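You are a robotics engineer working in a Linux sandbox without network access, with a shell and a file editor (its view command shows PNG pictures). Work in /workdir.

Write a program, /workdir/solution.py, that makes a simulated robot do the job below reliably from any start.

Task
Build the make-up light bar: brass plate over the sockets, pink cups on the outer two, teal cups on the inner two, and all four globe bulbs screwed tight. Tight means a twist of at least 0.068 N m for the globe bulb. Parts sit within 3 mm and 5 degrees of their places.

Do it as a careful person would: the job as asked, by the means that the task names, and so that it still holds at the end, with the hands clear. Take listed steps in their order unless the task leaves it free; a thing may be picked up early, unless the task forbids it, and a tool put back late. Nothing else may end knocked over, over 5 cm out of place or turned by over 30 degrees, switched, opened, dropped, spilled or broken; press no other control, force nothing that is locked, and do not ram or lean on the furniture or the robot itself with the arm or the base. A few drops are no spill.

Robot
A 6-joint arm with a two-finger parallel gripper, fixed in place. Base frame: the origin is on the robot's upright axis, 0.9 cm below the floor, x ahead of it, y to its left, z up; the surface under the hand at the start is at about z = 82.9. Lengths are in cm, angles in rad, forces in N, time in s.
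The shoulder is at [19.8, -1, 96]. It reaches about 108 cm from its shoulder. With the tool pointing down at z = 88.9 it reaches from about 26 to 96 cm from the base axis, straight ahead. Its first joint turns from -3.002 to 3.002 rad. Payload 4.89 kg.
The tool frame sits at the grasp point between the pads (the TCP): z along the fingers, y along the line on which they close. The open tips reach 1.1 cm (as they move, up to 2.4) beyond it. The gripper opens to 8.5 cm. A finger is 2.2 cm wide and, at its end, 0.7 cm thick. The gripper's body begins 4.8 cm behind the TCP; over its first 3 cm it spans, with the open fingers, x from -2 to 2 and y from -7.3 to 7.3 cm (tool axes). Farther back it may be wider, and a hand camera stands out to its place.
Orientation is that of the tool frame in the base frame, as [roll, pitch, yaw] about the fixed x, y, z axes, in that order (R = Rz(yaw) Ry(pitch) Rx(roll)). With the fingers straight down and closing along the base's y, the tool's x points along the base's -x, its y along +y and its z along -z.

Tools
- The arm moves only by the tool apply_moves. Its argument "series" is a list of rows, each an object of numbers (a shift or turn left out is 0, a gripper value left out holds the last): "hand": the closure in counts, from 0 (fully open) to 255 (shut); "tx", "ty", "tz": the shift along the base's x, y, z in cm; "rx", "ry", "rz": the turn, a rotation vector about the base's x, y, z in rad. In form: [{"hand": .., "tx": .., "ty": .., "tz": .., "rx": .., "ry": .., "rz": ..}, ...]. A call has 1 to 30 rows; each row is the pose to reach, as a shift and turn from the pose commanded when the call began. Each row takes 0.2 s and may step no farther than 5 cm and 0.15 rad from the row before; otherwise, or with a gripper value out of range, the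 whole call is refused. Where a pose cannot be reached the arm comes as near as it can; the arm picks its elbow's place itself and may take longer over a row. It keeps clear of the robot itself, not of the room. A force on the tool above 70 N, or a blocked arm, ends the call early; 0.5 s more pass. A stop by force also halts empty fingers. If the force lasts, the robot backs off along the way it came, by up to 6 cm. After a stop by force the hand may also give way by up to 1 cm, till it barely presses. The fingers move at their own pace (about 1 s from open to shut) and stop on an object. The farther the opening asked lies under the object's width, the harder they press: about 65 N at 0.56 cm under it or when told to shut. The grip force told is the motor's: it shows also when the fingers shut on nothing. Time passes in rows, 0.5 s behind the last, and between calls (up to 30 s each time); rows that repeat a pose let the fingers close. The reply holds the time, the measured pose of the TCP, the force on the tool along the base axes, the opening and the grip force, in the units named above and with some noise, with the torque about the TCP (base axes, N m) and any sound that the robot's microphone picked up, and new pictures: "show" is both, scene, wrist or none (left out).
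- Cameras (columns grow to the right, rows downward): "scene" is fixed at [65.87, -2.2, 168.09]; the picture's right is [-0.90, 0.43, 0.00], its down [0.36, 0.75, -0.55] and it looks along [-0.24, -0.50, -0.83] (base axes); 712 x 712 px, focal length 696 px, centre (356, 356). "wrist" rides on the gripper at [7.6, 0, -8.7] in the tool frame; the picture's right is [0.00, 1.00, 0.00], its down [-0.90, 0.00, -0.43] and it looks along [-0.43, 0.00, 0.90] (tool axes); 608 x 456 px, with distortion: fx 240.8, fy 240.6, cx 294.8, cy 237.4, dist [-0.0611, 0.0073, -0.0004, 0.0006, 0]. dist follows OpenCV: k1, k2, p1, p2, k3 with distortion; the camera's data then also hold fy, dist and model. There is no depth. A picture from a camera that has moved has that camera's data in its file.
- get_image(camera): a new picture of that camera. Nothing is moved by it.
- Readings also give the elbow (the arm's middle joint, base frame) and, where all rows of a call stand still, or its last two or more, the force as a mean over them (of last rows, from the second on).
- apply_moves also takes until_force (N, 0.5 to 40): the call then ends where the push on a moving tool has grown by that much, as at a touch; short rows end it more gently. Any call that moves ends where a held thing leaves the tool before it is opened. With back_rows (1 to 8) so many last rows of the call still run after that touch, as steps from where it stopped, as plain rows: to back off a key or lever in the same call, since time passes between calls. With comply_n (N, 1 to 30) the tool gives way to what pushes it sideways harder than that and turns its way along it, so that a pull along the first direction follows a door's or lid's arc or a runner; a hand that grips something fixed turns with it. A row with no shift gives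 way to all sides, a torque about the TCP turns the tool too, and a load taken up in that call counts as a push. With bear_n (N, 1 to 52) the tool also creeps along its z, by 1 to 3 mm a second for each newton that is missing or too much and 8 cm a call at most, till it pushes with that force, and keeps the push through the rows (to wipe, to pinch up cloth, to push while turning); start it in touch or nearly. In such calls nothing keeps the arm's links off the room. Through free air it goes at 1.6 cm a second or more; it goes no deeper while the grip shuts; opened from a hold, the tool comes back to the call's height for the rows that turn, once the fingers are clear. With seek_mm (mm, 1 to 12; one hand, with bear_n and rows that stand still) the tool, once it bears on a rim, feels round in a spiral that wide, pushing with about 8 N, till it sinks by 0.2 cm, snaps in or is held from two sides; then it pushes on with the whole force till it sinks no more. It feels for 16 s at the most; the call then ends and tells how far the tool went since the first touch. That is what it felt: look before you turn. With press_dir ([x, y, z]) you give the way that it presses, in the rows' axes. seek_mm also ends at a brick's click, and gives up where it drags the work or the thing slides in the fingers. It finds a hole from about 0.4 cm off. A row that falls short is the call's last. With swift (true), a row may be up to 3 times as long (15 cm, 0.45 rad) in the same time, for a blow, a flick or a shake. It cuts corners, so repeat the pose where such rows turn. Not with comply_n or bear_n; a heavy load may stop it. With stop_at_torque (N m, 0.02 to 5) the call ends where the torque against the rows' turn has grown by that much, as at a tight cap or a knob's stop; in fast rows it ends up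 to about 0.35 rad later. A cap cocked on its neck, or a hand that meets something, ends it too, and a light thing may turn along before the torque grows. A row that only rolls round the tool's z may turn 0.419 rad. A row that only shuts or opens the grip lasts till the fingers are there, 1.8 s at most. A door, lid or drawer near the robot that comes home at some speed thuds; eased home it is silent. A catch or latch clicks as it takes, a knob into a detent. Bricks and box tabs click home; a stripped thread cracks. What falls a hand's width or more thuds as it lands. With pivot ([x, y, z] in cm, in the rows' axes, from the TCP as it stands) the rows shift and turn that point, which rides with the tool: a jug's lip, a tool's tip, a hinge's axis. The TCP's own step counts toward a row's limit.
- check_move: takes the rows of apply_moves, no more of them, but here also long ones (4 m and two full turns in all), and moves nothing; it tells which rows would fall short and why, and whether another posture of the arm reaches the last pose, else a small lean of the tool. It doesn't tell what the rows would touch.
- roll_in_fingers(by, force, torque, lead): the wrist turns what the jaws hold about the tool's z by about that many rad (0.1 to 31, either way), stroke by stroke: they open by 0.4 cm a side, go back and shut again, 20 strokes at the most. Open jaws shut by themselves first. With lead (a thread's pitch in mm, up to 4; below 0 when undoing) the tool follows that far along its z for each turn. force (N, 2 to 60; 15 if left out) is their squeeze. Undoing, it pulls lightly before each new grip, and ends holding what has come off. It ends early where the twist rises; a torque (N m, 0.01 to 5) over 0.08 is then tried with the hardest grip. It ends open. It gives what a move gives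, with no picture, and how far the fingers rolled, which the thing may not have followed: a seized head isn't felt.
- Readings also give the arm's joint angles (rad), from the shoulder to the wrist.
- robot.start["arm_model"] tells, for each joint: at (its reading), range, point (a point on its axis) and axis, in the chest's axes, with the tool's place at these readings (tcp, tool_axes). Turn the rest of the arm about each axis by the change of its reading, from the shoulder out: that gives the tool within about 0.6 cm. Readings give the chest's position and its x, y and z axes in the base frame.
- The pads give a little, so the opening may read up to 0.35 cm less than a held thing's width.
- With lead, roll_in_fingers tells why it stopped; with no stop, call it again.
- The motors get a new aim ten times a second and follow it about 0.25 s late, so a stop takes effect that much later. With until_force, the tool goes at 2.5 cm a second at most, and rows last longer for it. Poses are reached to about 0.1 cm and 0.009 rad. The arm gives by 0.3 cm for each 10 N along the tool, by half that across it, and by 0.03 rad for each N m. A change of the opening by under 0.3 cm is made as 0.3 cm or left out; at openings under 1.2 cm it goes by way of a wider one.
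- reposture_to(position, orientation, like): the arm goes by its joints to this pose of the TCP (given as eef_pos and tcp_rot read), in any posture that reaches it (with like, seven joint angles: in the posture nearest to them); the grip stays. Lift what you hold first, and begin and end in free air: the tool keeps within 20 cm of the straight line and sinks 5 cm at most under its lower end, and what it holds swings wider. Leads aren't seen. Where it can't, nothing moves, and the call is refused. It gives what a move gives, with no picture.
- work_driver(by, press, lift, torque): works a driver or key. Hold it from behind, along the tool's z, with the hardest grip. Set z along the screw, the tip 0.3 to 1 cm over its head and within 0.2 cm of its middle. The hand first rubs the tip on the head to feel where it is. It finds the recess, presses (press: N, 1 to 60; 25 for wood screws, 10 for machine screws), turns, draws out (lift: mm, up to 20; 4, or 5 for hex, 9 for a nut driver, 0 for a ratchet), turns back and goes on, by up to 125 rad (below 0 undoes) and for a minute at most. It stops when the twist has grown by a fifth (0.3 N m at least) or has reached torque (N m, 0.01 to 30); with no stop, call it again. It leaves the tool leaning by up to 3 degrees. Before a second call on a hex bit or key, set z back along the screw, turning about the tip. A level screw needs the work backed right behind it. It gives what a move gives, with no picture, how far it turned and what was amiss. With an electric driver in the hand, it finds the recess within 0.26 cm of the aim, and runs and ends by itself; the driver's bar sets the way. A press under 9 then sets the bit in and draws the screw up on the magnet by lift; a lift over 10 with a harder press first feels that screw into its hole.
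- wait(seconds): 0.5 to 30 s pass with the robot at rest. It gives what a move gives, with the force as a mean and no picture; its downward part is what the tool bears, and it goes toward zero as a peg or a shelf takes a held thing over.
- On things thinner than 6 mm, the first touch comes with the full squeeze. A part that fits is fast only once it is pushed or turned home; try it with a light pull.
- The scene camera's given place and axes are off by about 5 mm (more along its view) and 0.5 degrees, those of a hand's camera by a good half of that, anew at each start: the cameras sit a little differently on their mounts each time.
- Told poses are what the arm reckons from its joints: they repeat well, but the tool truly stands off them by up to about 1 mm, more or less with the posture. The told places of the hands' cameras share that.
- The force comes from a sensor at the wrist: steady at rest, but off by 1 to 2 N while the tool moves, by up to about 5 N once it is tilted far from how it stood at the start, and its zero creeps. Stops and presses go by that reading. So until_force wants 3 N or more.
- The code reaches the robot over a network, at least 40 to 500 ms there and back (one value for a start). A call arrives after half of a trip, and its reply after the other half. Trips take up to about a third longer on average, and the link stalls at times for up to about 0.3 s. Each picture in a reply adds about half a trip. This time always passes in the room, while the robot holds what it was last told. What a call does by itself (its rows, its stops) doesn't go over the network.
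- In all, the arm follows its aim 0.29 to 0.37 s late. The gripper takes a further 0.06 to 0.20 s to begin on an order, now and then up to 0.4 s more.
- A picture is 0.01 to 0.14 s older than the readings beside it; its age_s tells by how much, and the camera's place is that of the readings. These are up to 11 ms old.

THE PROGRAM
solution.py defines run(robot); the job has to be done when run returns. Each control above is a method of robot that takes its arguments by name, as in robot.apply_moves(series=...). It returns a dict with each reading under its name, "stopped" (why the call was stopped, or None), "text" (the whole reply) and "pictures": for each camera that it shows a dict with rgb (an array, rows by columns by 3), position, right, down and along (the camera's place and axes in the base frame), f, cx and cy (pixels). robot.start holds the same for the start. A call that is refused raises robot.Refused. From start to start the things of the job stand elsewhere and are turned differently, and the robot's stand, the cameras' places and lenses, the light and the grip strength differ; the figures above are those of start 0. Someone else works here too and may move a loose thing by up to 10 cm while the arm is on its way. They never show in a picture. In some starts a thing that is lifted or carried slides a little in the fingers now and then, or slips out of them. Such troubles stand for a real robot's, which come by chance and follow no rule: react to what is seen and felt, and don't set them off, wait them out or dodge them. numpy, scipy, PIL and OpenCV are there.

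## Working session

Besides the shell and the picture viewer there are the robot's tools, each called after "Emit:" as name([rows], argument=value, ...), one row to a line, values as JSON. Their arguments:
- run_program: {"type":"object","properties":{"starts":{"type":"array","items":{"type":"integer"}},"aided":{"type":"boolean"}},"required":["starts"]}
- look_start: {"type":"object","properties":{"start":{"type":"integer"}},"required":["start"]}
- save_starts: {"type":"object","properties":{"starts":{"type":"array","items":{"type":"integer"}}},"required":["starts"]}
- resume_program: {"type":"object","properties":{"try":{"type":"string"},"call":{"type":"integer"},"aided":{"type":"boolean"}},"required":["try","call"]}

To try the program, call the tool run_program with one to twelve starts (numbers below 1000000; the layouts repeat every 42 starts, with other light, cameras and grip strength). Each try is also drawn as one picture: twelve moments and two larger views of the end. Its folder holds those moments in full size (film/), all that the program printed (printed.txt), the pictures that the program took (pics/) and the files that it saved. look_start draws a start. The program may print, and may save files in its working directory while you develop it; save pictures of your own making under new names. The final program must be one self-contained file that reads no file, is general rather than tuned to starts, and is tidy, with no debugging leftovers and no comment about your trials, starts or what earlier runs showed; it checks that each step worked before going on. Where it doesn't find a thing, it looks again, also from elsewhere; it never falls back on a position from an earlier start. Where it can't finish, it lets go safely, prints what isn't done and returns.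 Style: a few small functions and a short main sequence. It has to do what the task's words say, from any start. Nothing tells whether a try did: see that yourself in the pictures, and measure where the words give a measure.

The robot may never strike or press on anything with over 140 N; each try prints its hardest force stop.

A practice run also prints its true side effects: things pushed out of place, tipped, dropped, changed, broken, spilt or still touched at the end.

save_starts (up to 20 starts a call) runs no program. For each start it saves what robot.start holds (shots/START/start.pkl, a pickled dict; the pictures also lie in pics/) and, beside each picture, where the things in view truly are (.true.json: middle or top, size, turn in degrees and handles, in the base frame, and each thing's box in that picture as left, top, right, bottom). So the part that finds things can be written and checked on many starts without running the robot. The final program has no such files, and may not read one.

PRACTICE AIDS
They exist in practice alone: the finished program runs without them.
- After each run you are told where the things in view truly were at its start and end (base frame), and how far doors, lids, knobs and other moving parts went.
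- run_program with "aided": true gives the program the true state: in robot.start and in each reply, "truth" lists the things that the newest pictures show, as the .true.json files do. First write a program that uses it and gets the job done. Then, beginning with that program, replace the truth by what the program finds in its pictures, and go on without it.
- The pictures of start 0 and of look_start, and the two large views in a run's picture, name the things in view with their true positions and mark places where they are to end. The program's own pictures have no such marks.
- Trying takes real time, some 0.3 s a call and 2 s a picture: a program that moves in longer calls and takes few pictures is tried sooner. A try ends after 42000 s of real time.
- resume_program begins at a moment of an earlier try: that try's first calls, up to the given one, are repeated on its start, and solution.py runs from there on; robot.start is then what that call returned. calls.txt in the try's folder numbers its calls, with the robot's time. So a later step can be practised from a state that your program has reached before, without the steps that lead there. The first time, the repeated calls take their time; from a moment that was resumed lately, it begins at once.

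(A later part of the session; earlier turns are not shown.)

```bash
cd /workdir && ls && wc -l src/* && cat src/a_head.py src/b_view.py
```

```text
__pycache__
dev
pics
runs
shots
solution.py
src
src_v1
src_v2
start0
  167 src/a_head.py
  172 src/b_view.py
  102 src/c_arm.py
  525 src/d_task.py
  966 total
"""Builds the make-up light bar: brass plate, pink and teal cups, four bulbs screwed tight.

Lengths are in cm, angles in rad. A pose is a position and a 3 x 3 matrix of axes.
"""
from collections import namedtuple

import cv2
import numpy as np
from scipy.optimize import least_squares
from scipy.spatial.transform import Rotation

UP = np.array([0.0, 0.0, 1.0])
RNG = np.random.default_rng(0)

# The kit's nominal measures; heights count from the top of its board.
TABLE_Z, BOARD_SIZE, BOARD_THICK = 82.9, (55.0, 25.0), 1.2
PITCH, SOCKET_TOP, SOCKET_RADII = 8.5, 4.47, (0.65, 1.15)
PLATE_SIZE, PLATE_THICK, PLATE_SEAT, HOLE_RADIUS = (34.0, 5.6), 1.5, 2.5, 1.24
CUP_HEIGHT, CUP_RADII, CUP_FOOT = 2.0, (1.2, 1.7), (1.2, 2.12)
CUP_SKIRT = ((1.1, 1.68), (1.7, 2.17))  # depth, radius
HOLDER_TOP = 2.2
CUP_LIES, BULB_LIES = 1.83, 1.17  # the axis' tilt when lying on the side
GLOBE_RADIUS, STEM, STEM_STEPS = 2.5, 5.4, ((2.9, 3.6, 0.89), (4.1, 5.2, 0.56))  # from, to, radius
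THREAD, LEAD, TIGHT = 6 * np.pi, 0.254, 0.068

# The robot's measures: the wrist's place behind the TCP and beside the arm's plane, and its range.
WIDE_OPEN, WRIST_BACK, WRIST_ASIDE, WRIST_RANGE = 8.5, 24.2, 13.4, 2.9
PLAY = 1.4  # how much wider than a part the fingers open


class Trouble(Exception):
    """A step did not work out."""


# ---------------------------------------------------------------- geometry

def unit(v):
    return v / np.linalg.norm(v, axis=-1, keepdims=True)


def level(heading):
    """The level direction at this angle from the base's x."""
    return np.stack([np.cos(heading), np.sin(heading), 0 * heading], -1)


def bearing(v):
    return np.arctan2(v[1], v[0])


def turn(rotation_vector):
    return Rotation.from_rotvec(rotation_vector).as_matrix()


def wrap(angle):
    return (angle + np.pi) % (2 * np.pi) - np.pi


def apart(a, b):
    """The distance between points as seen from above."""
    return np.linalg.norm(a[..., :2] - b[..., :2], axis=-1)


class Pose:
    """A position with three axes (the columns of a matrix); both may be arrays of them."""

    def __init__(self, position, axes=np.eye(3)):
        self.position, self.axes = np.asarray(position, float), axes

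    def __matmul__(self, other):
        return Pose(self.point(other.position), self.axes @ other.axes)

    def __add__(self, shift):
        return Pose(self.position + shift, self.axes)

    def point(self, local):
        return self.position + (self.axes @ np.asarray(local, float)[..., None])[..., 0]

    def inverse(self):
        return Pose(-self.axes.T @ self.position, self.axes.T)

    def at_height(self, z):
        return self + (z - self.position[2]) * UP

    def heading(self):
        return bearing(self.axes[:, 0])

    def tilt(self):
        return np.arccos(np.clip(self.axes[2, 2], -1, 1))


def downward(heading, lean=0.0):
    """Tool axes with the fingers down and the camera toward the heading, leaning that way."""
    x = level(heading)
    return turn(lean * np.cross(UP, x)) @ np.column_stack([x, np.cross(x, UP), -UP])


def aimed(point, heading, lean, distance):
    """The tool pose whose fingers point at the point from this distance."""
    return Pose(point, downward(heading, lean)) @ Pose(-distance * UP)


def circle(centre, radius, axis=UP, count=32):
    """A circle as short strokes (..., count, 2, 3)."""
    u = unit(np.cross(axis, [0.6, 0.8, 0.0]))
    v = np.cross(axis, u)
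    angle = (np.arange(count)[:, None] * 2 * np.pi / count + [-0.01, 0.01])[..., None]
    centre, u, v = (a[..., None, None, :] for a in (centre, radius * u, radius * v))
    return centre + u * np.cos(angle) + v * np.sin(angle)


def near_half(depth, radius, count):
    """The half of a ring round z that lies toward x."""
    ring = circle(-depth * UP, radius, count=2 * count)
    return ring[ring[:, 0, 0] > 0]


def line(start, end, count):
    return np.linspace(start, end, count)[:, None] + np.outer([-0.01, 0.01], unit(np.subtract(end, start)))


def rigid(*strokes):
    """The outline of a thing whose edges are these strokes in its own frame."""
    strokes = np.concatenate(strokes)

    def outline(pose, eye):
        points = strokes.reshape(-1, 3) @ np.swapaxes(pose.axes, -1, -2) + pose.position[..., None, :]
        return points.reshape(points.shape[:-2] + strokes.shape)
    return outline


def turned(*strokes):
    """The outline of a thing that is round about its z; the strokes are those seen from its x."""
    def outline(pose, eye):
        z = pose.axes[..., 2]
        y = unit(np.cross(z, eye - pose.position))
        return rigid(*strokes)(Pose(pose.position, np.stack([np.cross(y, z), y, z], -1)), eye)
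    return outline


def cup_outline(pose, eye):
    """A cup's edges as they show from above its rim or from under its skirt."""
    above = ((eye - pose.position) * pose.axes[..., 2]).sum(-1) > -CUP_HEIGHT / 2
    return np.where(above[..., None, None, None], cup_top_outline(pose, eye), cup_foot_outline(pose, eye))


def globe_outline(pose, eye):
    ray = pose.position - eye
    shrink = 1 - GLOBE_RADIUS ** 2 / (ray * ray).sum(-1, keepdims=True)
    return circle(eye + ray * shrink, GLOBE_RADIUS * np.sqrt(shrink), unit(ray), 64)


def stem_outline(pose, eye):
    """A bulb's neck and base; strokes that the globe hides get no length."""
    strokes = bare_stem_outline(pose, eye)
    starts = strokes[..., :1, :]
    aside = np.cross(unit(starts - eye), (pose.position - eye)[..., None, None, :])
    return np.where(np.linalg.norm(aside, axis=-1, keepdims=True) < GLOBE_RADIUS + 0.1, starts, strokes)


ROW = np.outer(np.arange(4) - 1.5, [PITCH, 0, 0])
socket_outline = rigid(*(circle(0 * UP, r) for r in SOCKET_RADII))
plate_outline = rigid(*(circle(hole, HOLE_RADIUS) for hole in ROW),
                      *(line([-16, y, 0], [16, y, 0], 24) for y in (-PLATE_SIZE[1] / 2, PLATE_SIZE[1] / 2)))
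cup_top_outline = turned(*(circle(0 * UP, r) for r in CUP_RADII), *(near_half(*ring, 16) for ring in CUP_SKIRT))
cup_foot_outline = turned(*(circle(-CUP_HEIGHT * UP, r, count=40) for r in CUP_FOOT), near_half(0, CUP_RADII[1], 16))
bare_stem_outline = turned(*(near_half(end, r, 8) for _, end, r in STEM_STEPS),
                           *(line([0, y, -start], [0, y, -end], 5) for start, end, r in STEM_STEPS for y in (-r, r)))

# ---------------------------------------------------------------- pictures

class View:
    """A picture with its camera; `mount` is a small shift and turn of that camera."""

    def __init__(self, picture, mount=np.zeros(6)):
        self.picture = picture
        told = np.array([picture[k] for k in ("right", "down", "along")], float)
        self.eye = picture["position"] + mount[:3] @ told
        self.axes = turn(mount[3:]) @ told
        self.edge_fields = {}

    def project(self, points):
        p = self.picture
        local = ((points - self.eye) @ self.axes.T).astype(np.float32)
        depth = np.maximum(local[..., 2], 0.1)
        x, y = local[..., 0] / depth, local[..., 1] / depth
        k1, k2, p1, p2 = map(float, p.get("dist", np.zeros(5))[:4])
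        r = np.minimum(x * x + y * y, 4)
        gain = 1 + r * (k1 + r * k2)
        return np.stack([p["cx"] + p["f"] * (x * gain + 2 * p1 * x * y + p2 * (r + 2 * x * x)),
                         p["cy"] + p.get("fy", p["f"]) * (y * gain + p1 * (r + 2 * y * y) + 2 * p2 * x * y)], -1)

    @staticmethod
    def read(layer, pixels):
        """The layer's values at these pixels; zero outside the picture."""
        grid = pixels.reshape(len(pixels), -1, 2).astype(np.float32)
        values = cv2.remap(layer, grid, None, cv2.INTER_LINEAR)
        return values.reshape(pixels.shape[:-1] + layer.shape[2:])

    def shows(self, point):
        """Whether the point lies well inside the hand camera's picture, above the fingers."""
        column, row = self.project(point)
        return 30 < column < 578 and 25 < row < 270

    def ray_axes(self, point):
        """Axes whose z runs from the camera to the point and whose x is the picture's right."""
        z = unit(point - self.eye)
        y = unit(np.cross(z, self.axes[0]))
        return np.column_stack([np.cross(y, z), y, z])

    def colour(self, points):
        return self.read(self.picture["rgb"].astype(np.float32) / 255, self.project(points))

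    def edges(self, blur):
        """Edge strength against its surroundings, as a vector at twice the gradient's angle."""
        if blur not in self.edge_fields:
            image = cv2.GaussianBlur(self.picture["rgb"].astype(np.float32), (0, 0), blur)
            gy, gx = np.gradient(image, axis=(0, 1))
            energy = (gx * gx + gy * gy).sum(-1) + 1e-6
            around = cv2.GaussianBlur(energy, (0, 0), 2.5 * blur) + (4 / blur) ** 2
            field = np.dstack([(gx * gx - gy * gy).sum(-1), (2 * gx * gy).sum(-1)])
            self.edge_fields[blur] = field / np.sqrt(energy * around)[..., None]
        return self.edge_fields[blur]

    def match(self, strokes, blur=0.8):
        """How well each stroke lies on an edge: about 1 on a clear one, 0 on none."""
        ends = self.project(strokes)
        edge = self.read(self.edges(blur), ends.mean(-2))
        dx, dy = np.moveaxis(ends[..., 1, :] - ends[..., 0, :], -1, 0)
        along = edge[..., 0] * (dy * dy - dx * dx) - edge[..., 1] * 2 * dx * dy
        return np.maximum(along / (dx * dx + dy * dy + 1e-9), 0)


def is_green(rgb):
    hue, saturation, value = np.moveaxis(cv2.cvtColor(rgb, cv2.COLOR_RGB2HSV), -1, 0)
    return (hue > 60) & (hue < 160) & (saturation > 0.12) & (value > 0.1)


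def plane_grid(centre, reach, step):
    """Points (rows along y, columns along x) of a level square round the centre."""
    x, y = np.meshgrid(*[np.arange(-reach, reach + step / 2, step)] * 2)
    return centre + np.dstack([x, y, 0 * x])


def see_board(view):
    """The green board's middle and the way that it lies, or None."""
    grid = plane_grid(np.array([20.0, 0.0, TABLE_Z + BOARD_THICK]), 130, 1.0)
    green = is_green(view.colour(grid)).astype(np.float32)
    patch = plane_grid(np.zeros(3), 38, 1.0)
    board, best = None, 0.25
    for heading in np.radians(np.arange(0, 180, 2)):
        beyond = np.maximum(abs(patch @ level(heading)) - BOARD_SIZE[0] / 2,
                            abs(patch @ level(heading + np.pi / 2)) - BOARD_SIZE[1] / 2)
        inside, border, around = beyond < 0, (beyond > -3) & (beyond < 0), (beyond > 0) & (beyond < 4)
        kernel = (inside / inside.sum() + border / border.sum()) / 2 - around / around.sum()
        score = cv2.filter2D(green, -1, kernel, borderType=cv2.BORDER_CONSTANT)
        if score.max() > best:
            board, best = Pose(grid.reshape(-1, 3)[score.argmax()], turn(heading * UP)), score.max()
    return board


def tint_masks(rgb, green):
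    """Where the colours are those of each part; the board's green serves as the white balance."""
    r, g, b = np.moveaxis(np.log((rgb + 0.02) / (green + 0.02)), -1, 0)
    red, blue, lit = r - g, b - g, rgb.max(-1) > 0.1
    return {"teal": lit & (red < -0.2) & (blue > -0.1),
            "pink": lit & (red > 0.3) & (red < 1.0) & (blue > 0.14),
            "white": (g > 0.3) & (red > 0.03) & (red < 0.32) & (blue > 0.08)}


def spots(mask, grid, radius):
    """The middles of round patches of about this radius in the mask, the clearest first."""
    step = grid[0, 1, 0] - grid[0, 0, 0]
    out = apart(plane_grid(np.zeros(3), step * np.ceil(1.5 * radius / step), step), 0 * UP) / radius
    disc, around = (out > 0.4) & (out < 1), (out > 1.15) & (out < 1.5)
    kernel = disc / disc.sum() - around / around.sum()
    score = cv2.filter2D(mask.astype(np.float32), -1, kernel, borderType=cv2.BORDER_CONSTANT)
    return peaks(score, grid, 0.3)


def fit(views, outline, guess, reach, along=None):
    """The pose near the guess whose outline lies best on the views' edges, and how well it does.

    reach: how far to search, as shifts along and turns about the axes `along` (the guess's own).
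    """
    along = guess.axes if along is None else along

    def posed(change):
        return Pose(guess.position + change[..., :3] @ along.T, turn(change[..., 3:] @ along.T) @ guess.axes)

    reach = np.array(reach, float)
    pool = reach * RNG.uniform(-1, 1, (3000, 6)) * RNG.uniform(0, 1, (3000, 1)) ** 0.5
    for blur in [2.5] * 3 + [1.5] * 4 + [0.9] * 9:
        poses = posed(pool)
        score = np.mean([view.match(outline(poses, view.eye), blur).mean(-1) for view in views], 0)
        best = pool[np.argsort(-score)[:30]]
        a, b, c = best[RNG.integers(30, size=(3, 400))]
        children = a + (b - c) * RNG.uniform(0, 1, (400, 1)) + reach * RNG.normal(0, 0.01 * blur, (400, 6))
        pool = np.vstack([best, np.clip(children, -reach, reach)])
    return posed(best[:8].mean(0)), score.max()


def peaks(score, grid, floor):
    """The places of the score's local maxima, best first."""
    top = (score >= cv2.dilate(score, np.ones((11, 11)))) & (score > floor)
    return grid[top][np.argsort(-score[top])][:40]


def rows_among(points):
    """Each set of four points that stand in a line at the sockets' pitch."""
    for i, end in enumerate(points):
        for start in points[:i]:
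            row = np.linspace(start, end, 4)
            gaps = apart(row[:, None], points).min(1)
            if abs(apart(start, end) / (3 * PITCH) - 1) < 0.15 and gaps.max() < 0.45:
                yield row


def row_pose(view, row, heading):
    """The pose of a row, at the distance that its pitch tells and with its x about the heading."""
    middle = view.eye + (row.mean(0) - view.eye) * 3 * PITCH / apart(row[0], row[3])
    return Pose(middle, turn((heading + wrap(2 * (bearing(row[3] - row[0]) - heading)) / 2) * UP))


def bores(view, centre, reach):
    """Places near the centre, at its height, that show a dark bore in a white ring."""
    grid = plane_grid(centre, reach, 0.1)
    blue = view.colour(grid)[..., 2].copy()
    ring = cv2.circle(np.zeros((19, 19), np.uint8), (9, 9), 9, 1)
    return peaks(cv2.erode(blue, ring) - cv2.blur(blue, (7, 7)), grid, 0.08)


def see_socket(view, guess, reach):
    """The middle of the socket's top near the guess, taken at the guess's height, or None."""
    for spot in bores(view, guess, reach + 1)[:1]:
        pose, quality = fit([view], socket_outline, Pose(spot), (0.25, 0.25, 0, 0, 0, 0))
        if quality > 0.35:
            return pose.position
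    return None
```

```bash
cd /workdir && cat src/c_arm.py
```

```text
# ---------------------------------------------------------------- the arm

class Arm:
    """Moves the tool to absolute poses and keeps track of the pose last commanded."""

    def __init__(self, robot):
        self.robot, self.reply = robot, robot.start
        self.foot = np.add(robot.start["chest position"], robot.start["arm_model"]["point"][0])
        self.aim = self.tool
        self.mount = np.zeros(6)

    @property
    def tool(self):
        return Pose(self.reply["eef_pos"], Rotation.from_euler("xyz", self.reply["tcp_rot"]).as_matrix())

    def facing(self, point):
        """The heading from the point to the robot."""
        return bearing(self.foot - point)

    def wrist_angle(self, pose):
        """The last joint's angle at this pose of the tool."""
        wrist = pose.point([0, 0, -WRIST_BACK])
        across = level(bearing(wrist - self.foot) + np.arccos(WRIST_ASIDE / apart(wrist, self.foot)))
        return -bearing(np.cross(across, pose.axes[:, 2]) @ pose.axes)

    def roll_to(self, pose):
        return self.wrist_angle(pose) - self.wrist_angle(self.aim)

    def way_to(self, pose):
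        return np.r_[pose.position - self.aim.position, Rotation.from_matrix(pose.axes @ self.aim.axes.T).as_rotvec()]

    def send(self, way, count, opening=None, rest=0, **options):
        """Go the way (a shift and a turn) in so many rows; tells whether it was stopped."""
        rows = [as_row(way * min(i / count, 1), opening) for i in range(1, count + rest + 1)]
        start = self.aim
        self.reply = self.robot.apply_moves(series=rows, **options)
        stopped = bool(self.reply["stopped"])
        if stopped:
            scaled = way * [1, 1, 1, 10, 10, 10] * [1, 1, 1, 10, 10, 10]
            went = self.way_to(self.tool)
            went[3:] += np.round((way[5] / 2 - went[5]) / (2 * np.pi)) * 2 * np.pi * UP
            way = way * (went @ scaled) / max(way @ scaled, 1e-9)
        self.aim = Pose(start.position + way[:3], turn(way[3:]) @ start.axes)
        if "bear_n" in options or np.linalg.norm(self.way_to(self.tool)[:3]) > 0.3:
            self.aim = self.tool
        return stopped

    def move(self, pose, opening=None, step=4.0, **options):
        """Go straight to the pose, turning the way round that the wrist allows."""
        if abs(self.roll_to(pose)) > 2.2:
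            halfway = self.aim.axes @ turn(self.roll_to(pose) / 2 * UP)
            self.move(Pose((self.aim.position + pose.position) / 2, halfway), opening, step)
        way = self.way_to(pose)
        count = np.ceil(max(np.linalg.norm(way[:3]) / step, np.linalg.norm(way[3:]) / 0.14, 1))
        stopped = self.send(way, int(min(count, 28)), opening, **options)
        if "until_force" not in options and np.linalg.norm(pose.position - self.tool.position) > 0.5:
            raise Trouble(self.reply["stopped"] or "the hand did not get where it was sent")
        return stopped

    def feel_to(self, pose, force=5.0):
        """Go gently toward the pose; tells whether something was touched on the way."""
        return self.move(pose, step=0.3, until_force=force)

    def swing_toward(self, point):
        """Turn the whole arm a little toward the point, which takes its elbow away from the stand."""
        axes = turn(np.clip(wrap(self.facing(point) - self.facing(self.aim.position)), -0.3, 0.3) * UP)
        self.move(Pose(self.foot, axes) @ (self.aim + -self.foot))

    def grip(self, opening):
        self.send(np.zeros(6), 1, opening, rest=2)

    def holds(self, width=None):
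        """Whether the fingers press on something, of this width if one is given."""
        return self.reply["gripper_force"] > 5 and (width is None or abs(self.reply["width"] - width) < 0.25)

    def look(self, pose=None, opening=None):
        """The hand camera's view from the pose, once the arm is still."""
        self.move(pose or self.aim, opening, rest=2, show="wrist")
        return View(self.reply["pictures"]["wrist"], self.mount)

    def reaches(self, pose):
        farther = Pose(pose.position - 2 * level(self.facing(pose.position)), pose.axes @ turn(-self.roll_to(pose) * UP))
        return (abs(self.wrist_angle(pose)) < WRIST_RANGE
                and "would fall short" not in self.robot.check_move(series=[as_row(self.way_to(farther))]))

    def view_of(self, point, offset, heading=None):
        """A view with the point at this offset from the tool, which leans to reach; else None."""
        for lean in (0, 0.2, 0.35, 0.5, 0.6):
            axes = downward(self.facing(point) if heading is None or lean else heading, lean)
            pose = Pose(point - axes @ offset, axes)
            if self.reaches(pose):
                return self.look(pose, WIDE_OPEN)
        return None


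def as_row(way, opening=None):
    row = dict(zip(("tx", "ty", "tz", "rx", "ry", "rz"), map(float, way)))
    if opening is not None:
        row["hand"] = float(np.clip(255 * (1 - opening / WIDE_OPEN), 0, 255))
    return row
```

```bash
cd /workdir && cat src/d_task.py
```

```text
# ---------------------------------------------------------------- the parts and where they are

# A part's frame sits in the middle of its top (a bulb's: of its globe), with z along its axis.
# radius, below, above: its extent; width: where it is gripped; grip: the TCP's height over it;
# seat: its height over the socket's top once it is on; heights: where it may be over the board;
# loose: how far a guess may be off, as shifts and turns.
Part = namedtuple("Part", "name tint outline radius below above width grip seat heights loose")
PLATE = Part("brass plate", None, plate_outline, 2.8, PLATE_THICK, 0.0, 5.6, 0.9,
             PLATE_SEAT - SOCKET_TOP, (1.5, 1.5), (1.0, 1.0, 1.5, 0.9, 0.2, 0.06))
PINK = Part("pink cup", "pink", cup_outline, 2.1, CUP_HEIGHT, 0.0, 3.35, 1.45,
            0.03, (0.4, 6.5), (1.2, 1.2, 1.4, 0.45, 0.45, 0.3))
TEAL = PINK._replace(name="teal cup", tint="teal")
BULB = Part("bulb", "white", globe_outline, GLOBE_RADIUS, STEM, GLOBE_RADIUS, 5.0, 0.5,
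            STEM - 1.0, (0.5, 9.5), (1.3, 1.3, 2.0, 0, 0, 0))
CUPS = (PINK, TEAL)
CUP_RESTS = turn([(0, 0, 0), (np.pi, 0, 0), *CUP_LIES * level(np.arange(6) * np.pi / 3)])
GOOD_FIT = 0.8


def find_bar(arm):
    """A rough pose of the sockets' row, with y toward the robot, and the board's colour."""
    board = see_board(View(arm.robot.start["pictures"]["scene"]))
    home = arm.aim
    for swing in (0, 0.5, -0.5, 1.0, -1.0):
        if board is None:
            axes = turn(swing * UP)
            board = see_board(arm.look(Pose(arm.foot, axes) @ (home + -arm.foot)))
    if board is None:
        raise Trouble("the board is nowhere to be seen")
    along = board.heading() + np.pi * (np.sin(arm.facing(board.position) - board.heading()) < 0)
    arm.swing_toward(board.position)
    for x, y in ((-9, 3), (0, 8), (9, 3), (-9, -2), (0, 0)):
        spot = board.position + turn(along * UP) @ (x, y, 0)
        view = arm.view_of(spot, (3, 0, 24), along + np.pi / 2)
        for row in rows_among(bores(view, spot + SOCKET_TOP * UP, 25)) if view else []:
            colours = view.colour(plane_grid(board.position, 12, 0.5))
            return row_pose(view, row, along), np.median(colours[is_green(colours)], 0)
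    raise Trouble("the sockets are nowhere to be seen")


def sight_sockets(arm, bar):
    """Look at the row from many sides; gives (picture, socket, pixel) for each socket seen."""
    sightings = []
    for side, lean, x, distance in ((1, 0, 0, 20), (1, 0, -8, 8), (0, 0, -4, 10), (1, 0.45, 8, 10),
                                    (1, -0.4, 0, 12), (2, 0.3, 4, 10), (2, -0.1, -6, 8)):
        axes = downward(bar.heading() + side * np.pi / 2, lean)
        pose = Pose(bar.point([x, 0, 0]) - axes @ (3, 0, distance), axes)
        if arm.reaches(pose):
            view = arm.look(pose)
            for k, guess in enumerate(bar.point(ROW)):
                top = see_socket(view, guess, 1.5) if view.shows(guess) else None
                if top is not None:
                    sightings.append((view.picture, k, view.project(top)))
    return sightings


def calibrate(arm, bar):
    """The exact pose of the sockets' row; corrects the hand camera's place along with it."""
    def misses(p):
        tops = Pose(p[6:9], turn(p[9] * UP)).point(ROW * p[10])
        pixels = [View(picture, p[:6]).project(tops[k]) - pixel for picture, k, pixel in sightings]
        return np.r_[np.ravel(pixels) / 0.3, p[:3] / 0.3, p[3:6] / 0.006, (p[10] - 1) / 0.01]

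    def slopes(p):
        return np.transpose([(misses(p + d) - misses(p - d)) / 2e-3 for d in 1e-3 * np.eye(11)])

    for _ in range(3):
        sightings = sight_sockets(arm, bar)
        best = least_squares(misses, np.r_[arm.mount, bar.position, bar.heading(), 1], slopes, loss="soft_l1")
        arm.mount, bar = best.x[:6], Pose(best.x[6:9], turn(best.x[9] * UP))
        if len(sightings) >= 12 and np.median(abs(best.fun)) < 1:
            return bar
    raise Trouble("the sockets cannot be measured")


class Bench:
    """What is known of the work place: the bar, the parts on it and the loose things round it."""

    def __init__(self, arm):
        self.arm = arm
        rough, self.green = find_bar(arm)
        self.bar = calibrate(arm, rough)
        self.floor = self.bar.position[2] - SOCKET_TOP
        self.across = self.bar.heading() + np.pi / 2
        self.placed, self.loose, self.holders = [], {}, []
        self.look_first, self.bumps = {}, []

    def spot(self, x, y):
        """A point on the board: x along the bar from its middle, y toward the robot."""
        return self.bar.point([x, y, -SOCKET_TOP])

    def covers(self, point, margin=0.0):
        """Whether the point is on the board or on the free table before and beside it."""
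        x, y, _ = self.bar.inverse().point(point)
        return -32 - margin < x < 56 + margin and y > -24 - margin

    def place_of(self, part, socket):
        return self.bar @ Pose((0 if socket is None else ROW[socket]) + part.seat * UP)

    def columns(self):
        """The known things as upright columns: x, y, top, radius and whether the top is a dome."""
        along = self.bar.point(np.outer(np.linspace(-15, 15, 16), [1, 0, 0]))
        things = self.placed + [(part, pose) for part, poses in self.loose.items() for pose in poses]
        return np.array([[*p[:2], self.floor + PLATE_SEAT, 2.7, 0] for p in along]
                        + [[*p, SOCKET_RADII[1], 0] for p in self.bar.point(ROW)]
                        + [[*p[:2], self.floor + HOLDER_TOP, 1.9, 0] for p in self.holders]
                        + [[*(pose.position + part.above * UP), part.radius, part is BULB] for part, pose in things])

    def top_under(self, points, margin):
        """The height of the highest known thing within the margin of each point."""
        columns = self.columns()
        top, radius, dome = columns[:, 2:].T
        out = np.maximum(apart(points[..., None, :], columns) - margin, 0)
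        sag = dome * (radius - np.sqrt(np.maximum(radius ** 2 - out ** 2, 0)))
        return np.where(out < radius, top - sag, 0).max(-1)

    def rise(self):
        """Take the hand up over everything on the board."""
        self.arm.move(self.arm.aim.at_height(max(self.arm.aim.position[2], self.floor + 13.5)))


def guesses(bench, view, part, centre):
    """Rough poses at which the view may show such a part."""
    middle = np.r_[centre[:2], bench.floor + np.mean(part.heights)]
    grid = plane_grid(middle, 26, 0.2 if part is PLATE else 0.3)
    if part is PLATE:
        holes = peaks(view.match(circle(grid, HOLE_RADIUS, count=16), 1.0).mean(-1), grid, 0.4)
        return [row_pose(view, row, bench.bar.heading()) for row in rows_among(holes)][:8]
    mask = tint_masks(view.colour(grid), bench.green)[part.tint]
    return [Pose(spot) for spot in spots(mask, grid, part.radius) if bench.covers(spot, 2)][:12]


def is_tinted(bench, view, cup, pose):
    """Whether the view shows the cup's colour at this pose, and not round it."""
    middle = pose.point(-UP)
    rings = np.array([circle(middle, 1.45, pose.axes[:, 2]), circle(middle, 2.7, unit(middle - view.eye))])
    wall, around = tint_masks(view.colour(rings[:, :, 0]), bench.green)[cup.tint].mean(1)
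    return wall - around > 0.55


def locate(bench, views, part, guess, reach, along=None):
    """The part's pose near the guess and how well it fits; a cup may have fallen over."""
    if part not in CUPS:
        return fit(views, part.outline, guess, reach, along)
    best, best_quality = guess, 0
    for axes in CUP_RESTS:
        pose = Pose(guess.point(-UP) + axes[:, 2], axes)
        for share in (1.4, 0.8):
            pose, quality = fit(views, cup_outline, pose, share * np.array(reach), along)
            if quality > best_quality and (pose.tilt() < 0.7 or any(is_tinted(bench, v, part, pose) for v in views)):
                best, best_quality = pose, quality
        if best_quality > GOOD_FIT and best.tilt() < 0.7:
            break
    return best, best_quality


def survey(bench, view, part, centre):
    """The poses of the loose parts of this kind that the view shows."""
    found = []
    for guess in guesses(bench, view, part, centre):
        reach, axes = part.loose, None
        if part is not PLATE:
            axes = view.ray_axes(guess.position)
            reach = (1.0, 1.0, np.ptp(part.heights) / 2 / abs(axes[2, 2])) + reach[3:]
        pose, quality = locate(bench, [view], part, guess, reach, axes)
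        known = found + [place for kind, place in bench.placed if kind is part]
        is_new = all(np.linalg.norm(pose.position - other.position) > 2.5 for other in known)
        if quality > GOOD_FIT and is_new and bench.covers(pose.position):
            found.append(pose)
    return found


def with_stem(views, globe, reach):
    """A bulb's pose, turned to where its stem shows; unturned where the globe hides that."""
    pose, quality = fit(views, stem_outline, globe, (0, 0, 0, reach, reach, 0))
    return pose if quality > 0.52 else globe


def inspect(bench, part, guess):
    """The part's pose as close views show it, or None if it is not there."""
    point = guess.position
    height = max(7.0, bench.top_under(point, 12) + 3 - point[2])
    heading = bench.across if part is PLATE else bench.arm.facing(point)
    bench.rise()
    views = []
    for stations in ([(0, (4, -4, height + 3)), (0, (0, 0, height))],
                     [(1.6, (2, 0, height + 2)), (-1.6, (2, 0, height + 2))]):
        views += filter(None, [bench.arm.view_of(point, offset, heading + side) for side, offset in stations])
        pose, quality = locate(bench, views, part, guess, part.loose) if views else (None, 0)
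        if quality < 0.55:
            break
        if part is BULB:
            pose = with_stem(views, Pose(pose.position), 3.0)
        lying = part is BULB and pose.position[2] < bench.floor + STEM - 0.6
        if quality > GOOD_FIT and not (lying and pose.tilt() < 0.1):
            return pose if pose.tilt() > 0.08 else Pose(pose.position, turn(pose.heading() * UP))
    return None


def search(bench, part, near):
    """Find a loose part, looking first where one was last left and then all round the board."""
    stations = [bench.spot(x, y) for y in (-9, 4, 15) for x in (0, 30, 15, -15)]
    if part in CUPS:
        stations.insert(0, stations.pop(1))
    if part in bench.look_first:
        near = bench.look_first.pop(part)
        x, y, _ = bench.bar.inverse().point(near)
        stations.insert(0, bench.spot(x, max(y, -14)))
    for station in stations:
        bench.rise()
        view = bench.arm.view_of(station, (3, 0, 24))
        if view is None:
            continue
        bench.loose[part] = survey(bench, view, part, station)
        if not bench.holders:
            bench.loose[BULB] = survey(bench, view, BULB, station)
            bench.holders = [bulb.position for bulb in bench.loose[BULB]]
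        for guess in sorted(bench.loose[part], key=lambda pose: apart(pose.position, near)):
            pose = inspect(bench, part, guess)
            if pose is not None:
                bench.loose[part].remove(guess)
                return pose
    raise Trouble(f"no {part.name} is to be seen")


# ---------------------------------------------------------------- handling

def tip_length(opening):
    """How far the finger tips reach beyond the TCP."""
    return 2.5 - 1.4 * (opening / WIDE_OPEN) ** 2


def hand_points(opening):
    """Points on the outside of the fingers, the gripper's body and its camera."""
    half, tip = opening / 2, tip_length(opening)
    corners = ((1.1, half, tip), (1.1, half + 0.7, tip), (1.1, half + 0.8, -0.5), (1.9, half + 2.2, -2.5),
               (2, half / 2 + 5.2, -5), (2, half / 2 + 5.2, -8), (2, 3.5, -4.8), (2, 0, -4.8), (4, 3, -9), (4, 3, -16))
    points = [(sx * x, sy * y, z) for x, y, z in corners for sx in (-1, 0, 1) for sy in (-1, 1)]
    return np.array(points + [(x, y, -7.5) for x in (6, 10) for y in (-4, 0, 4)])


def ways_to_grip(part, pose):
    """Tool poses that would grip the part, each with how awkward it makes the carrying."""
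    if part is PLATE:
        for x in np.arange(-8.4, 8.5, 1.4):
            for heading in (np.pi, 0):
                yield pose @ Pose([x, 0, part.grip], downward(heading)), 0.1 * abs(x)
        return
    for heading in np.radians(np.arange(0, 360, 10)):
        if part is BULB:  # leaning, so that the camera sees the stem; or with the tips, just to shift it
            for lean in (0.25, 0.45, 0.6, 0.75):
                yield pose @ aimed(0 * UP, heading, lean, part.grip), 2 * lean
            yield aimed(pose.position, heading, 0, tip_length(part.width) + 0.1), 4
        elif pose.tilt() < 1.2:
            for lean in (0, 0.2, 0.35, 0.5, 0.7, 0.9):
                yield pose @ aimed(0.55 * np.sin(lean) * UP, heading, lean, part.grip), 2 * lean
        else:  # a fallen cup is taken by its skirt, to tip it up in steps
            for back, cost in ((0.55, 0), (0, 3)):
                yield pose @ aimed(-1.85 * UP, heading, pose.tilt() - back, 1.1), cost


def best_grip(bench, part, pose):
    """The handiest tool pose within reach that grips the part and keeps clear of other things."""
    ground = min(bench.floor, pose.position[2] - 1.5)
    options = []
    for tool, cost in ways_to_grip(part, pose):
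        lean = np.pi - tool.tilt()
        if lean < 1.1:
            points = tool.point(hand_points(part.width + PLAY))
            clash = np.maximum(np.maximum(bench.top_under(points, 0.2), ground) - points[:, 2], 0).sum()
            bumps = sum(np.linalg.norm(bump.position - tool.position) < 1.3
                        and np.linalg.norm(bump.axes - tool.axes) < 0.7 for bump in bench.bumps)
            options.append((cost + 3 * (clash + bumps + lean ** 2) + 0.3 * abs(bench.arm.wrist_angle(tool)), tool))
    for _, tool in sorted(options, key=lambda option: option[0])[:90]:
        if bench.arm.reaches(tool):
            return tool
    raise Trouble(f"the {part.name} is out of reach")


def approach(arm, tool, opening):
    """Come down to the pose, the last bit along the fingers; tells whether the hand got there."""
    before = tool @ Pose(-3 * UP)
    arm.move(arm.aim + 8 * np.sin(tool.tilt()) * UP)
    arm.move(before.at_height(max(arm.aim.position[2], before.position[2])), opening)
    touched = arm.feel_to(before, 6) or arm.feel_to(tool, 6)
    return not touched or np.linalg.norm(arm.tool.position - tool.position) < 0.4


def pick(bench, part, pose, tool):
    """Grip the part with the hand at this pose; gives the part's pose in the tool's frame."""
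    arm = bench.arm
    if not approach(arm, tool, part.width + PLAY):
        bench.bumps.append(tool)
        raise Trouble(f"something is in the way round the {part.name}")
    held = arm.tool.inverse() @ pose
    arm.grip(part.width - 0.4)
    check_hold(arm, part)
    return Pose(held.position * [1, 0, 1], held.axes)


def check_hold(arm, part):
    if not arm.holds(part.width):
        raise Trouble(f"the {part.name} is not in the fingers")


def in_hand(arm, part, held, view):
    """The held part's pose in the tool's frame, corrected if the view shows that it has slid."""
    before = arm.tool @ held
    turns = (0, 0, 0) if part is BULB else (0.03, 0.4, 0.03)
    pose, quality = fit([view], part.outline, before, (1.0, 0.15, 1.0) + turns, arm.tool.axes)
    if part is BULB:
        pose = with_stem([view], pose, 0.4)
    marks = ROW[1:3] if part is PLATE else np.outer([0, -part.below], UP)
    shift = np.linalg.norm(view.project(pose.point(marks)) - view.project(before.point(marks)), axis=1).max()
    return arm.tool.inverse() @ pose if quality > 0.6 and shift > 2.5 else held


def tool_for(bench, part, held, place):
    """The tool pose that has the held part at the place; a round part may be turned any way."""
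    if part is PLATE:
        return place @ held.inverse()
    axes = downward(bench.across)
    axes = Rotation.align_vectors([UP], [axes @ held.axes[:, 2]])[0].as_matrix() @ axes
    return Pose(place.position - axes @ held.position, axes)


def tool_for_shifting(bench, part, held):
    """The tool pose that lays the held part on the board's free end, handier than it lay."""
    lean = np.clip(np.pi - held.tilt() - (BULB_LIES if part is BULB else 0), 0, 0.7)
    roll = np.clip(-bearing(-held.axes[:, 2]), -2.2, 2.2)
    axes = downward(bench.across, lean) @ turn(roll * UP)
    return Pose(bench.spot(24, -7) - axes @ held.position, axes)


def carry(bench, part, held, tool):
    """Lift the part over what stands on the way and take the hand to above this pose."""
    arm = bench.arm
    now, goal = arm.tool @ held, tool @ held
    ends = 1.2 * ROW if part is PLATE else 0 * ROW
    top = bench.top_under(np.linspace(now.point(ends), goal.point(ends), 30), part.radius + 0.8).max()
    height = max(max(top, bench.bar.position[2]) + part.below + 1.3, now.position[2] + 2)
    arm.move(arm.aim + 2 * UP, step=0.7)
    arm.move(arm.aim + (height - now.position[2] - 2) * UP, step=2)
    check_hold(arm, part)
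    arm.move(tool + (height - goal.position[2]) * UP, step=2.5)
    check_hold(arm, part)


def set_down(bench, part, held, tool):
    carry(bench, part, held, tool)
    bench.arm.feel_to(tool + -0.3 * UP, 4)


def seat(bench, part, held, socket):
    """Lower the held part onto its socket (the plate: onto all four); tells whether it went home."""
    arm = bench.arm
    for _ in range(3):
        aside = (0 if part is PLATE else -8) * level(bench.across)
        carry(bench, part, held, tool_for(bench, part, held, bench.place_of(part, socket) + aside))
        view = arm.look()
        held = in_hand(arm, part, held, view)
        if part is not PLATE:
            expected = bench.bar.point(ROW[socket])
            top = see_socket(view, expected, 1.0) if view.shows(expected) else None
            bench.bar += 0 if top is None else top - expected
        home = tool_for(bench, part, held, bench.place_of(part, socket))
        arm.move(home + (part.below - part.seat + 0.9) * UP, step=2)
        arm.feel_to(home + -0.5 * UP)
        if arm.holds(part.width) and arm.tool.position[2] > home.position[2] + 0.5:
            arm.send(np.zeros(6), 4, bear_n=8, seek_mm=5, press_dir=[0, 0, -1])
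            arm.feel_to(arm.aim.at_height(home.position[2] - 0.5))
        if not arm.holds(part.width) or arm.tool.position[2] < home.position[2] + 0.5:
            return True
    return False


def let_go(bench):
    """Open the fingers a little, draw them back and rise."""
    arm = bench.arm
    if arm.holds():
        arm.grip(arm.reply["width"] + PLAY)
    arm.move(arm.aim @ Pose(-4 * UP), step=2)
    bench.rise()


def pull_clear(bench, plate):
    """Dip the shut fingers' corner into a hole of the plate and draw it away from the bar."""
    arm = bench.arm
    away = -level(bench.across)
    hole = min(plate.point(ROW[1:3]), key=lambda point: point @ away)
    corner = Pose([-1.1, 0, tip_length(0)])
    approach(arm, Pose(hole + 0.3 * away - 0.8 * UP, downward(bench.across, -0.4)) @ corner.inverse(), 0)
    arm.feel_to(arm.aim + (3 * away + 0.1 * UP), 20)


def sits(bench, part, socket):
    """Look whether the part sits at its place, and note it if so."""
    place = bench.place_of(part, socket)
    pose = inspect(bench, part, place)
    if pose is None or np.linalg.norm(pose.position - place.position) > 0.6 or pose.tilt() > 0.15:
        return False
    bench.placed.append((part, pose))
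    bench.look_first.pop(part, None)
    return True


def bring(bench, part, socket, pose):
    """Take the part to its socket, or else lay it handier; tells whether it went home."""
    from_bar = bench.bar.inverse().point(pose.position)
    if part is PLATE and -7 < from_bar[1] < 0 and from_bar[2] < part.seat - 0.5:
        pull_clear(bench, pose)
        return False
    if part in CUPS and pose.tilt() >= 1.2:
        part = part._replace(width=2 * part.radius)
    tool = best_grip(bench, part, pose)
    held = pick(bench, part, pose, tool)
    if np.pi - held.tilt() > 1.0:
        tool = tool_for_shifting(bench, part, held)
    elif seat(bench, part, held, socket):
        return True
    set_down(bench, part, held, tool)
    return False


def install(bench, part, socket):
    """Fetch a part and put it on its socket; tells whether it is seen to sit there."""
    pose = search(bench, part, bench.place_of(part, socket).position)
    try:
        went_home = bring(bench, part, socket, pose)
    finally:
        bench.look_first[part] = bench.arm.tool.position
    let_go(bench)
    return went_home and sits(bench, part, socket)


def twist(arm, angle, rate, limit):
    """Turn the gripped bulb in along its thread; gives how far it went and whether it was stopped."""
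    before = arm.aim.heading()
    way = np.r_[0, 0, -LEAD * angle / (2 * np.pi), 0, 0, -angle]
    stopped = arm.send(way, int(np.ceil(angle / rate)), stop_at_torque=limit)
    return wrap(before - arm.aim.heading() - angle / 2) + angle / 2, stopped


def regrip(arm, heading):
    arm.grip(BULB.width + 1.0)
    back = wrap(heading - arm.aim.heading() - 2.0) + 2.0
    arm.send(np.r_[0, 0, 0, 0, 0, back], max(1, int(np.ceil(abs(back) / 0.4))))
    arm.grip(BULB.width - 0.35)
    check_hold(arm, BULB)


def turn_till_tight(arm, first):
    """Turn in strokes that begin at the heading `first`, slowly near the thread's end."""
    turned, room, snug = 0.0, 0.0, False
    for _ in range(60):
        if room < 0.2:
            regrip(arm, first)
            room = 4.05
        if turned < THREAD - 1.4:
            angle, stopped = twist(arm, min(room, THREAD - 1.3 - turned), 0.2, 0.2)
        elif not snug:
            angle, stopped = twist(arm, min(room, 1.15), 0.04, 0.035)
            snug = stopped
        else:
            angle, stopped = twist(arm, min(room, 0.23), 0.008, 0.2)
        turned, room = turned + angle, room - angle
        if stopped:
            arm.send(np.r_[0, 0, 0, 0, 0, -0.01], 1, rest=2)
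            if arm.reply["torque"][2] > 2 * TIGHT:
                return True
        if turned > THREAD + 2 * np.pi:
            break
    return False


def screw(bench, socket):
    """Screw in the bulb that was placed last; tells whether it is felt tight and seen sunk."""
    arm = bench.arm
    top, globe = bench.bar.point(ROW[socket]), bench.placed[-1][1]
    first = arm.facing(top) + 2.0
    if not approach(arm, aimed(np.r_[top[:2], globe.position[2]], first, 0, BULB.grip), BULB.width + PLAY):
        raise Trouble("something is in the way round the bulb")
    tight = turn_till_tight(arm, first)
    let_go(bench)
    globe = inspect(bench, BULB, globe)
    return tight and globe is not None and globe.position[2] - top[2] < BULB.seat - 0.35


# ---------------------------------------------------------------- the job

def complete(bench, step, *arguments):
    """Repeat a step till its own check tells that it is done."""
    arm = bench.arm
    for _ in range(8):
        try:
            if step(bench, *arguments):
                return
        except Trouble as trouble:
            print(f"Trying again: {trouble}.")
            if arm.holds():
                arm.feel_to(arm.aim.at_height(bench.floor), 4)
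            let_go(bench)
    raise Trouble("this step does not work out")


def run(robot):
    steps = [("the brass plate", install, PLATE, None)]
    steps += [(f"the {cup.name} on socket {k + 1}", install, cup, k) for cup, k in
              ((PINK, 0), (PINK, 3), (TEAL, 1), (TEAL, 2))]
    for k in range(4):
        steps += [(f"the bulb in socket {k + 1}", install, BULB, k), (f"tightening bulb {k + 1}", screw, k)]
    arm = Arm(robot)
    try:
        bench = Bench(arm)
        while steps:
            complete(bench, *steps[0][1:])
            steps.pop(0)
        print("The light bar is built.")
    except (Trouble, robot.Refused) as trouble:
        print(f"Stopped: {trouble}. Not done: {', '.join(step[0] for step in steps)}.")
        if arm.holds():
            arm.grip(arm.reply["width"] + PLAY)
    arm.feel_to(arm.aim + 6 * UP, 10)
```

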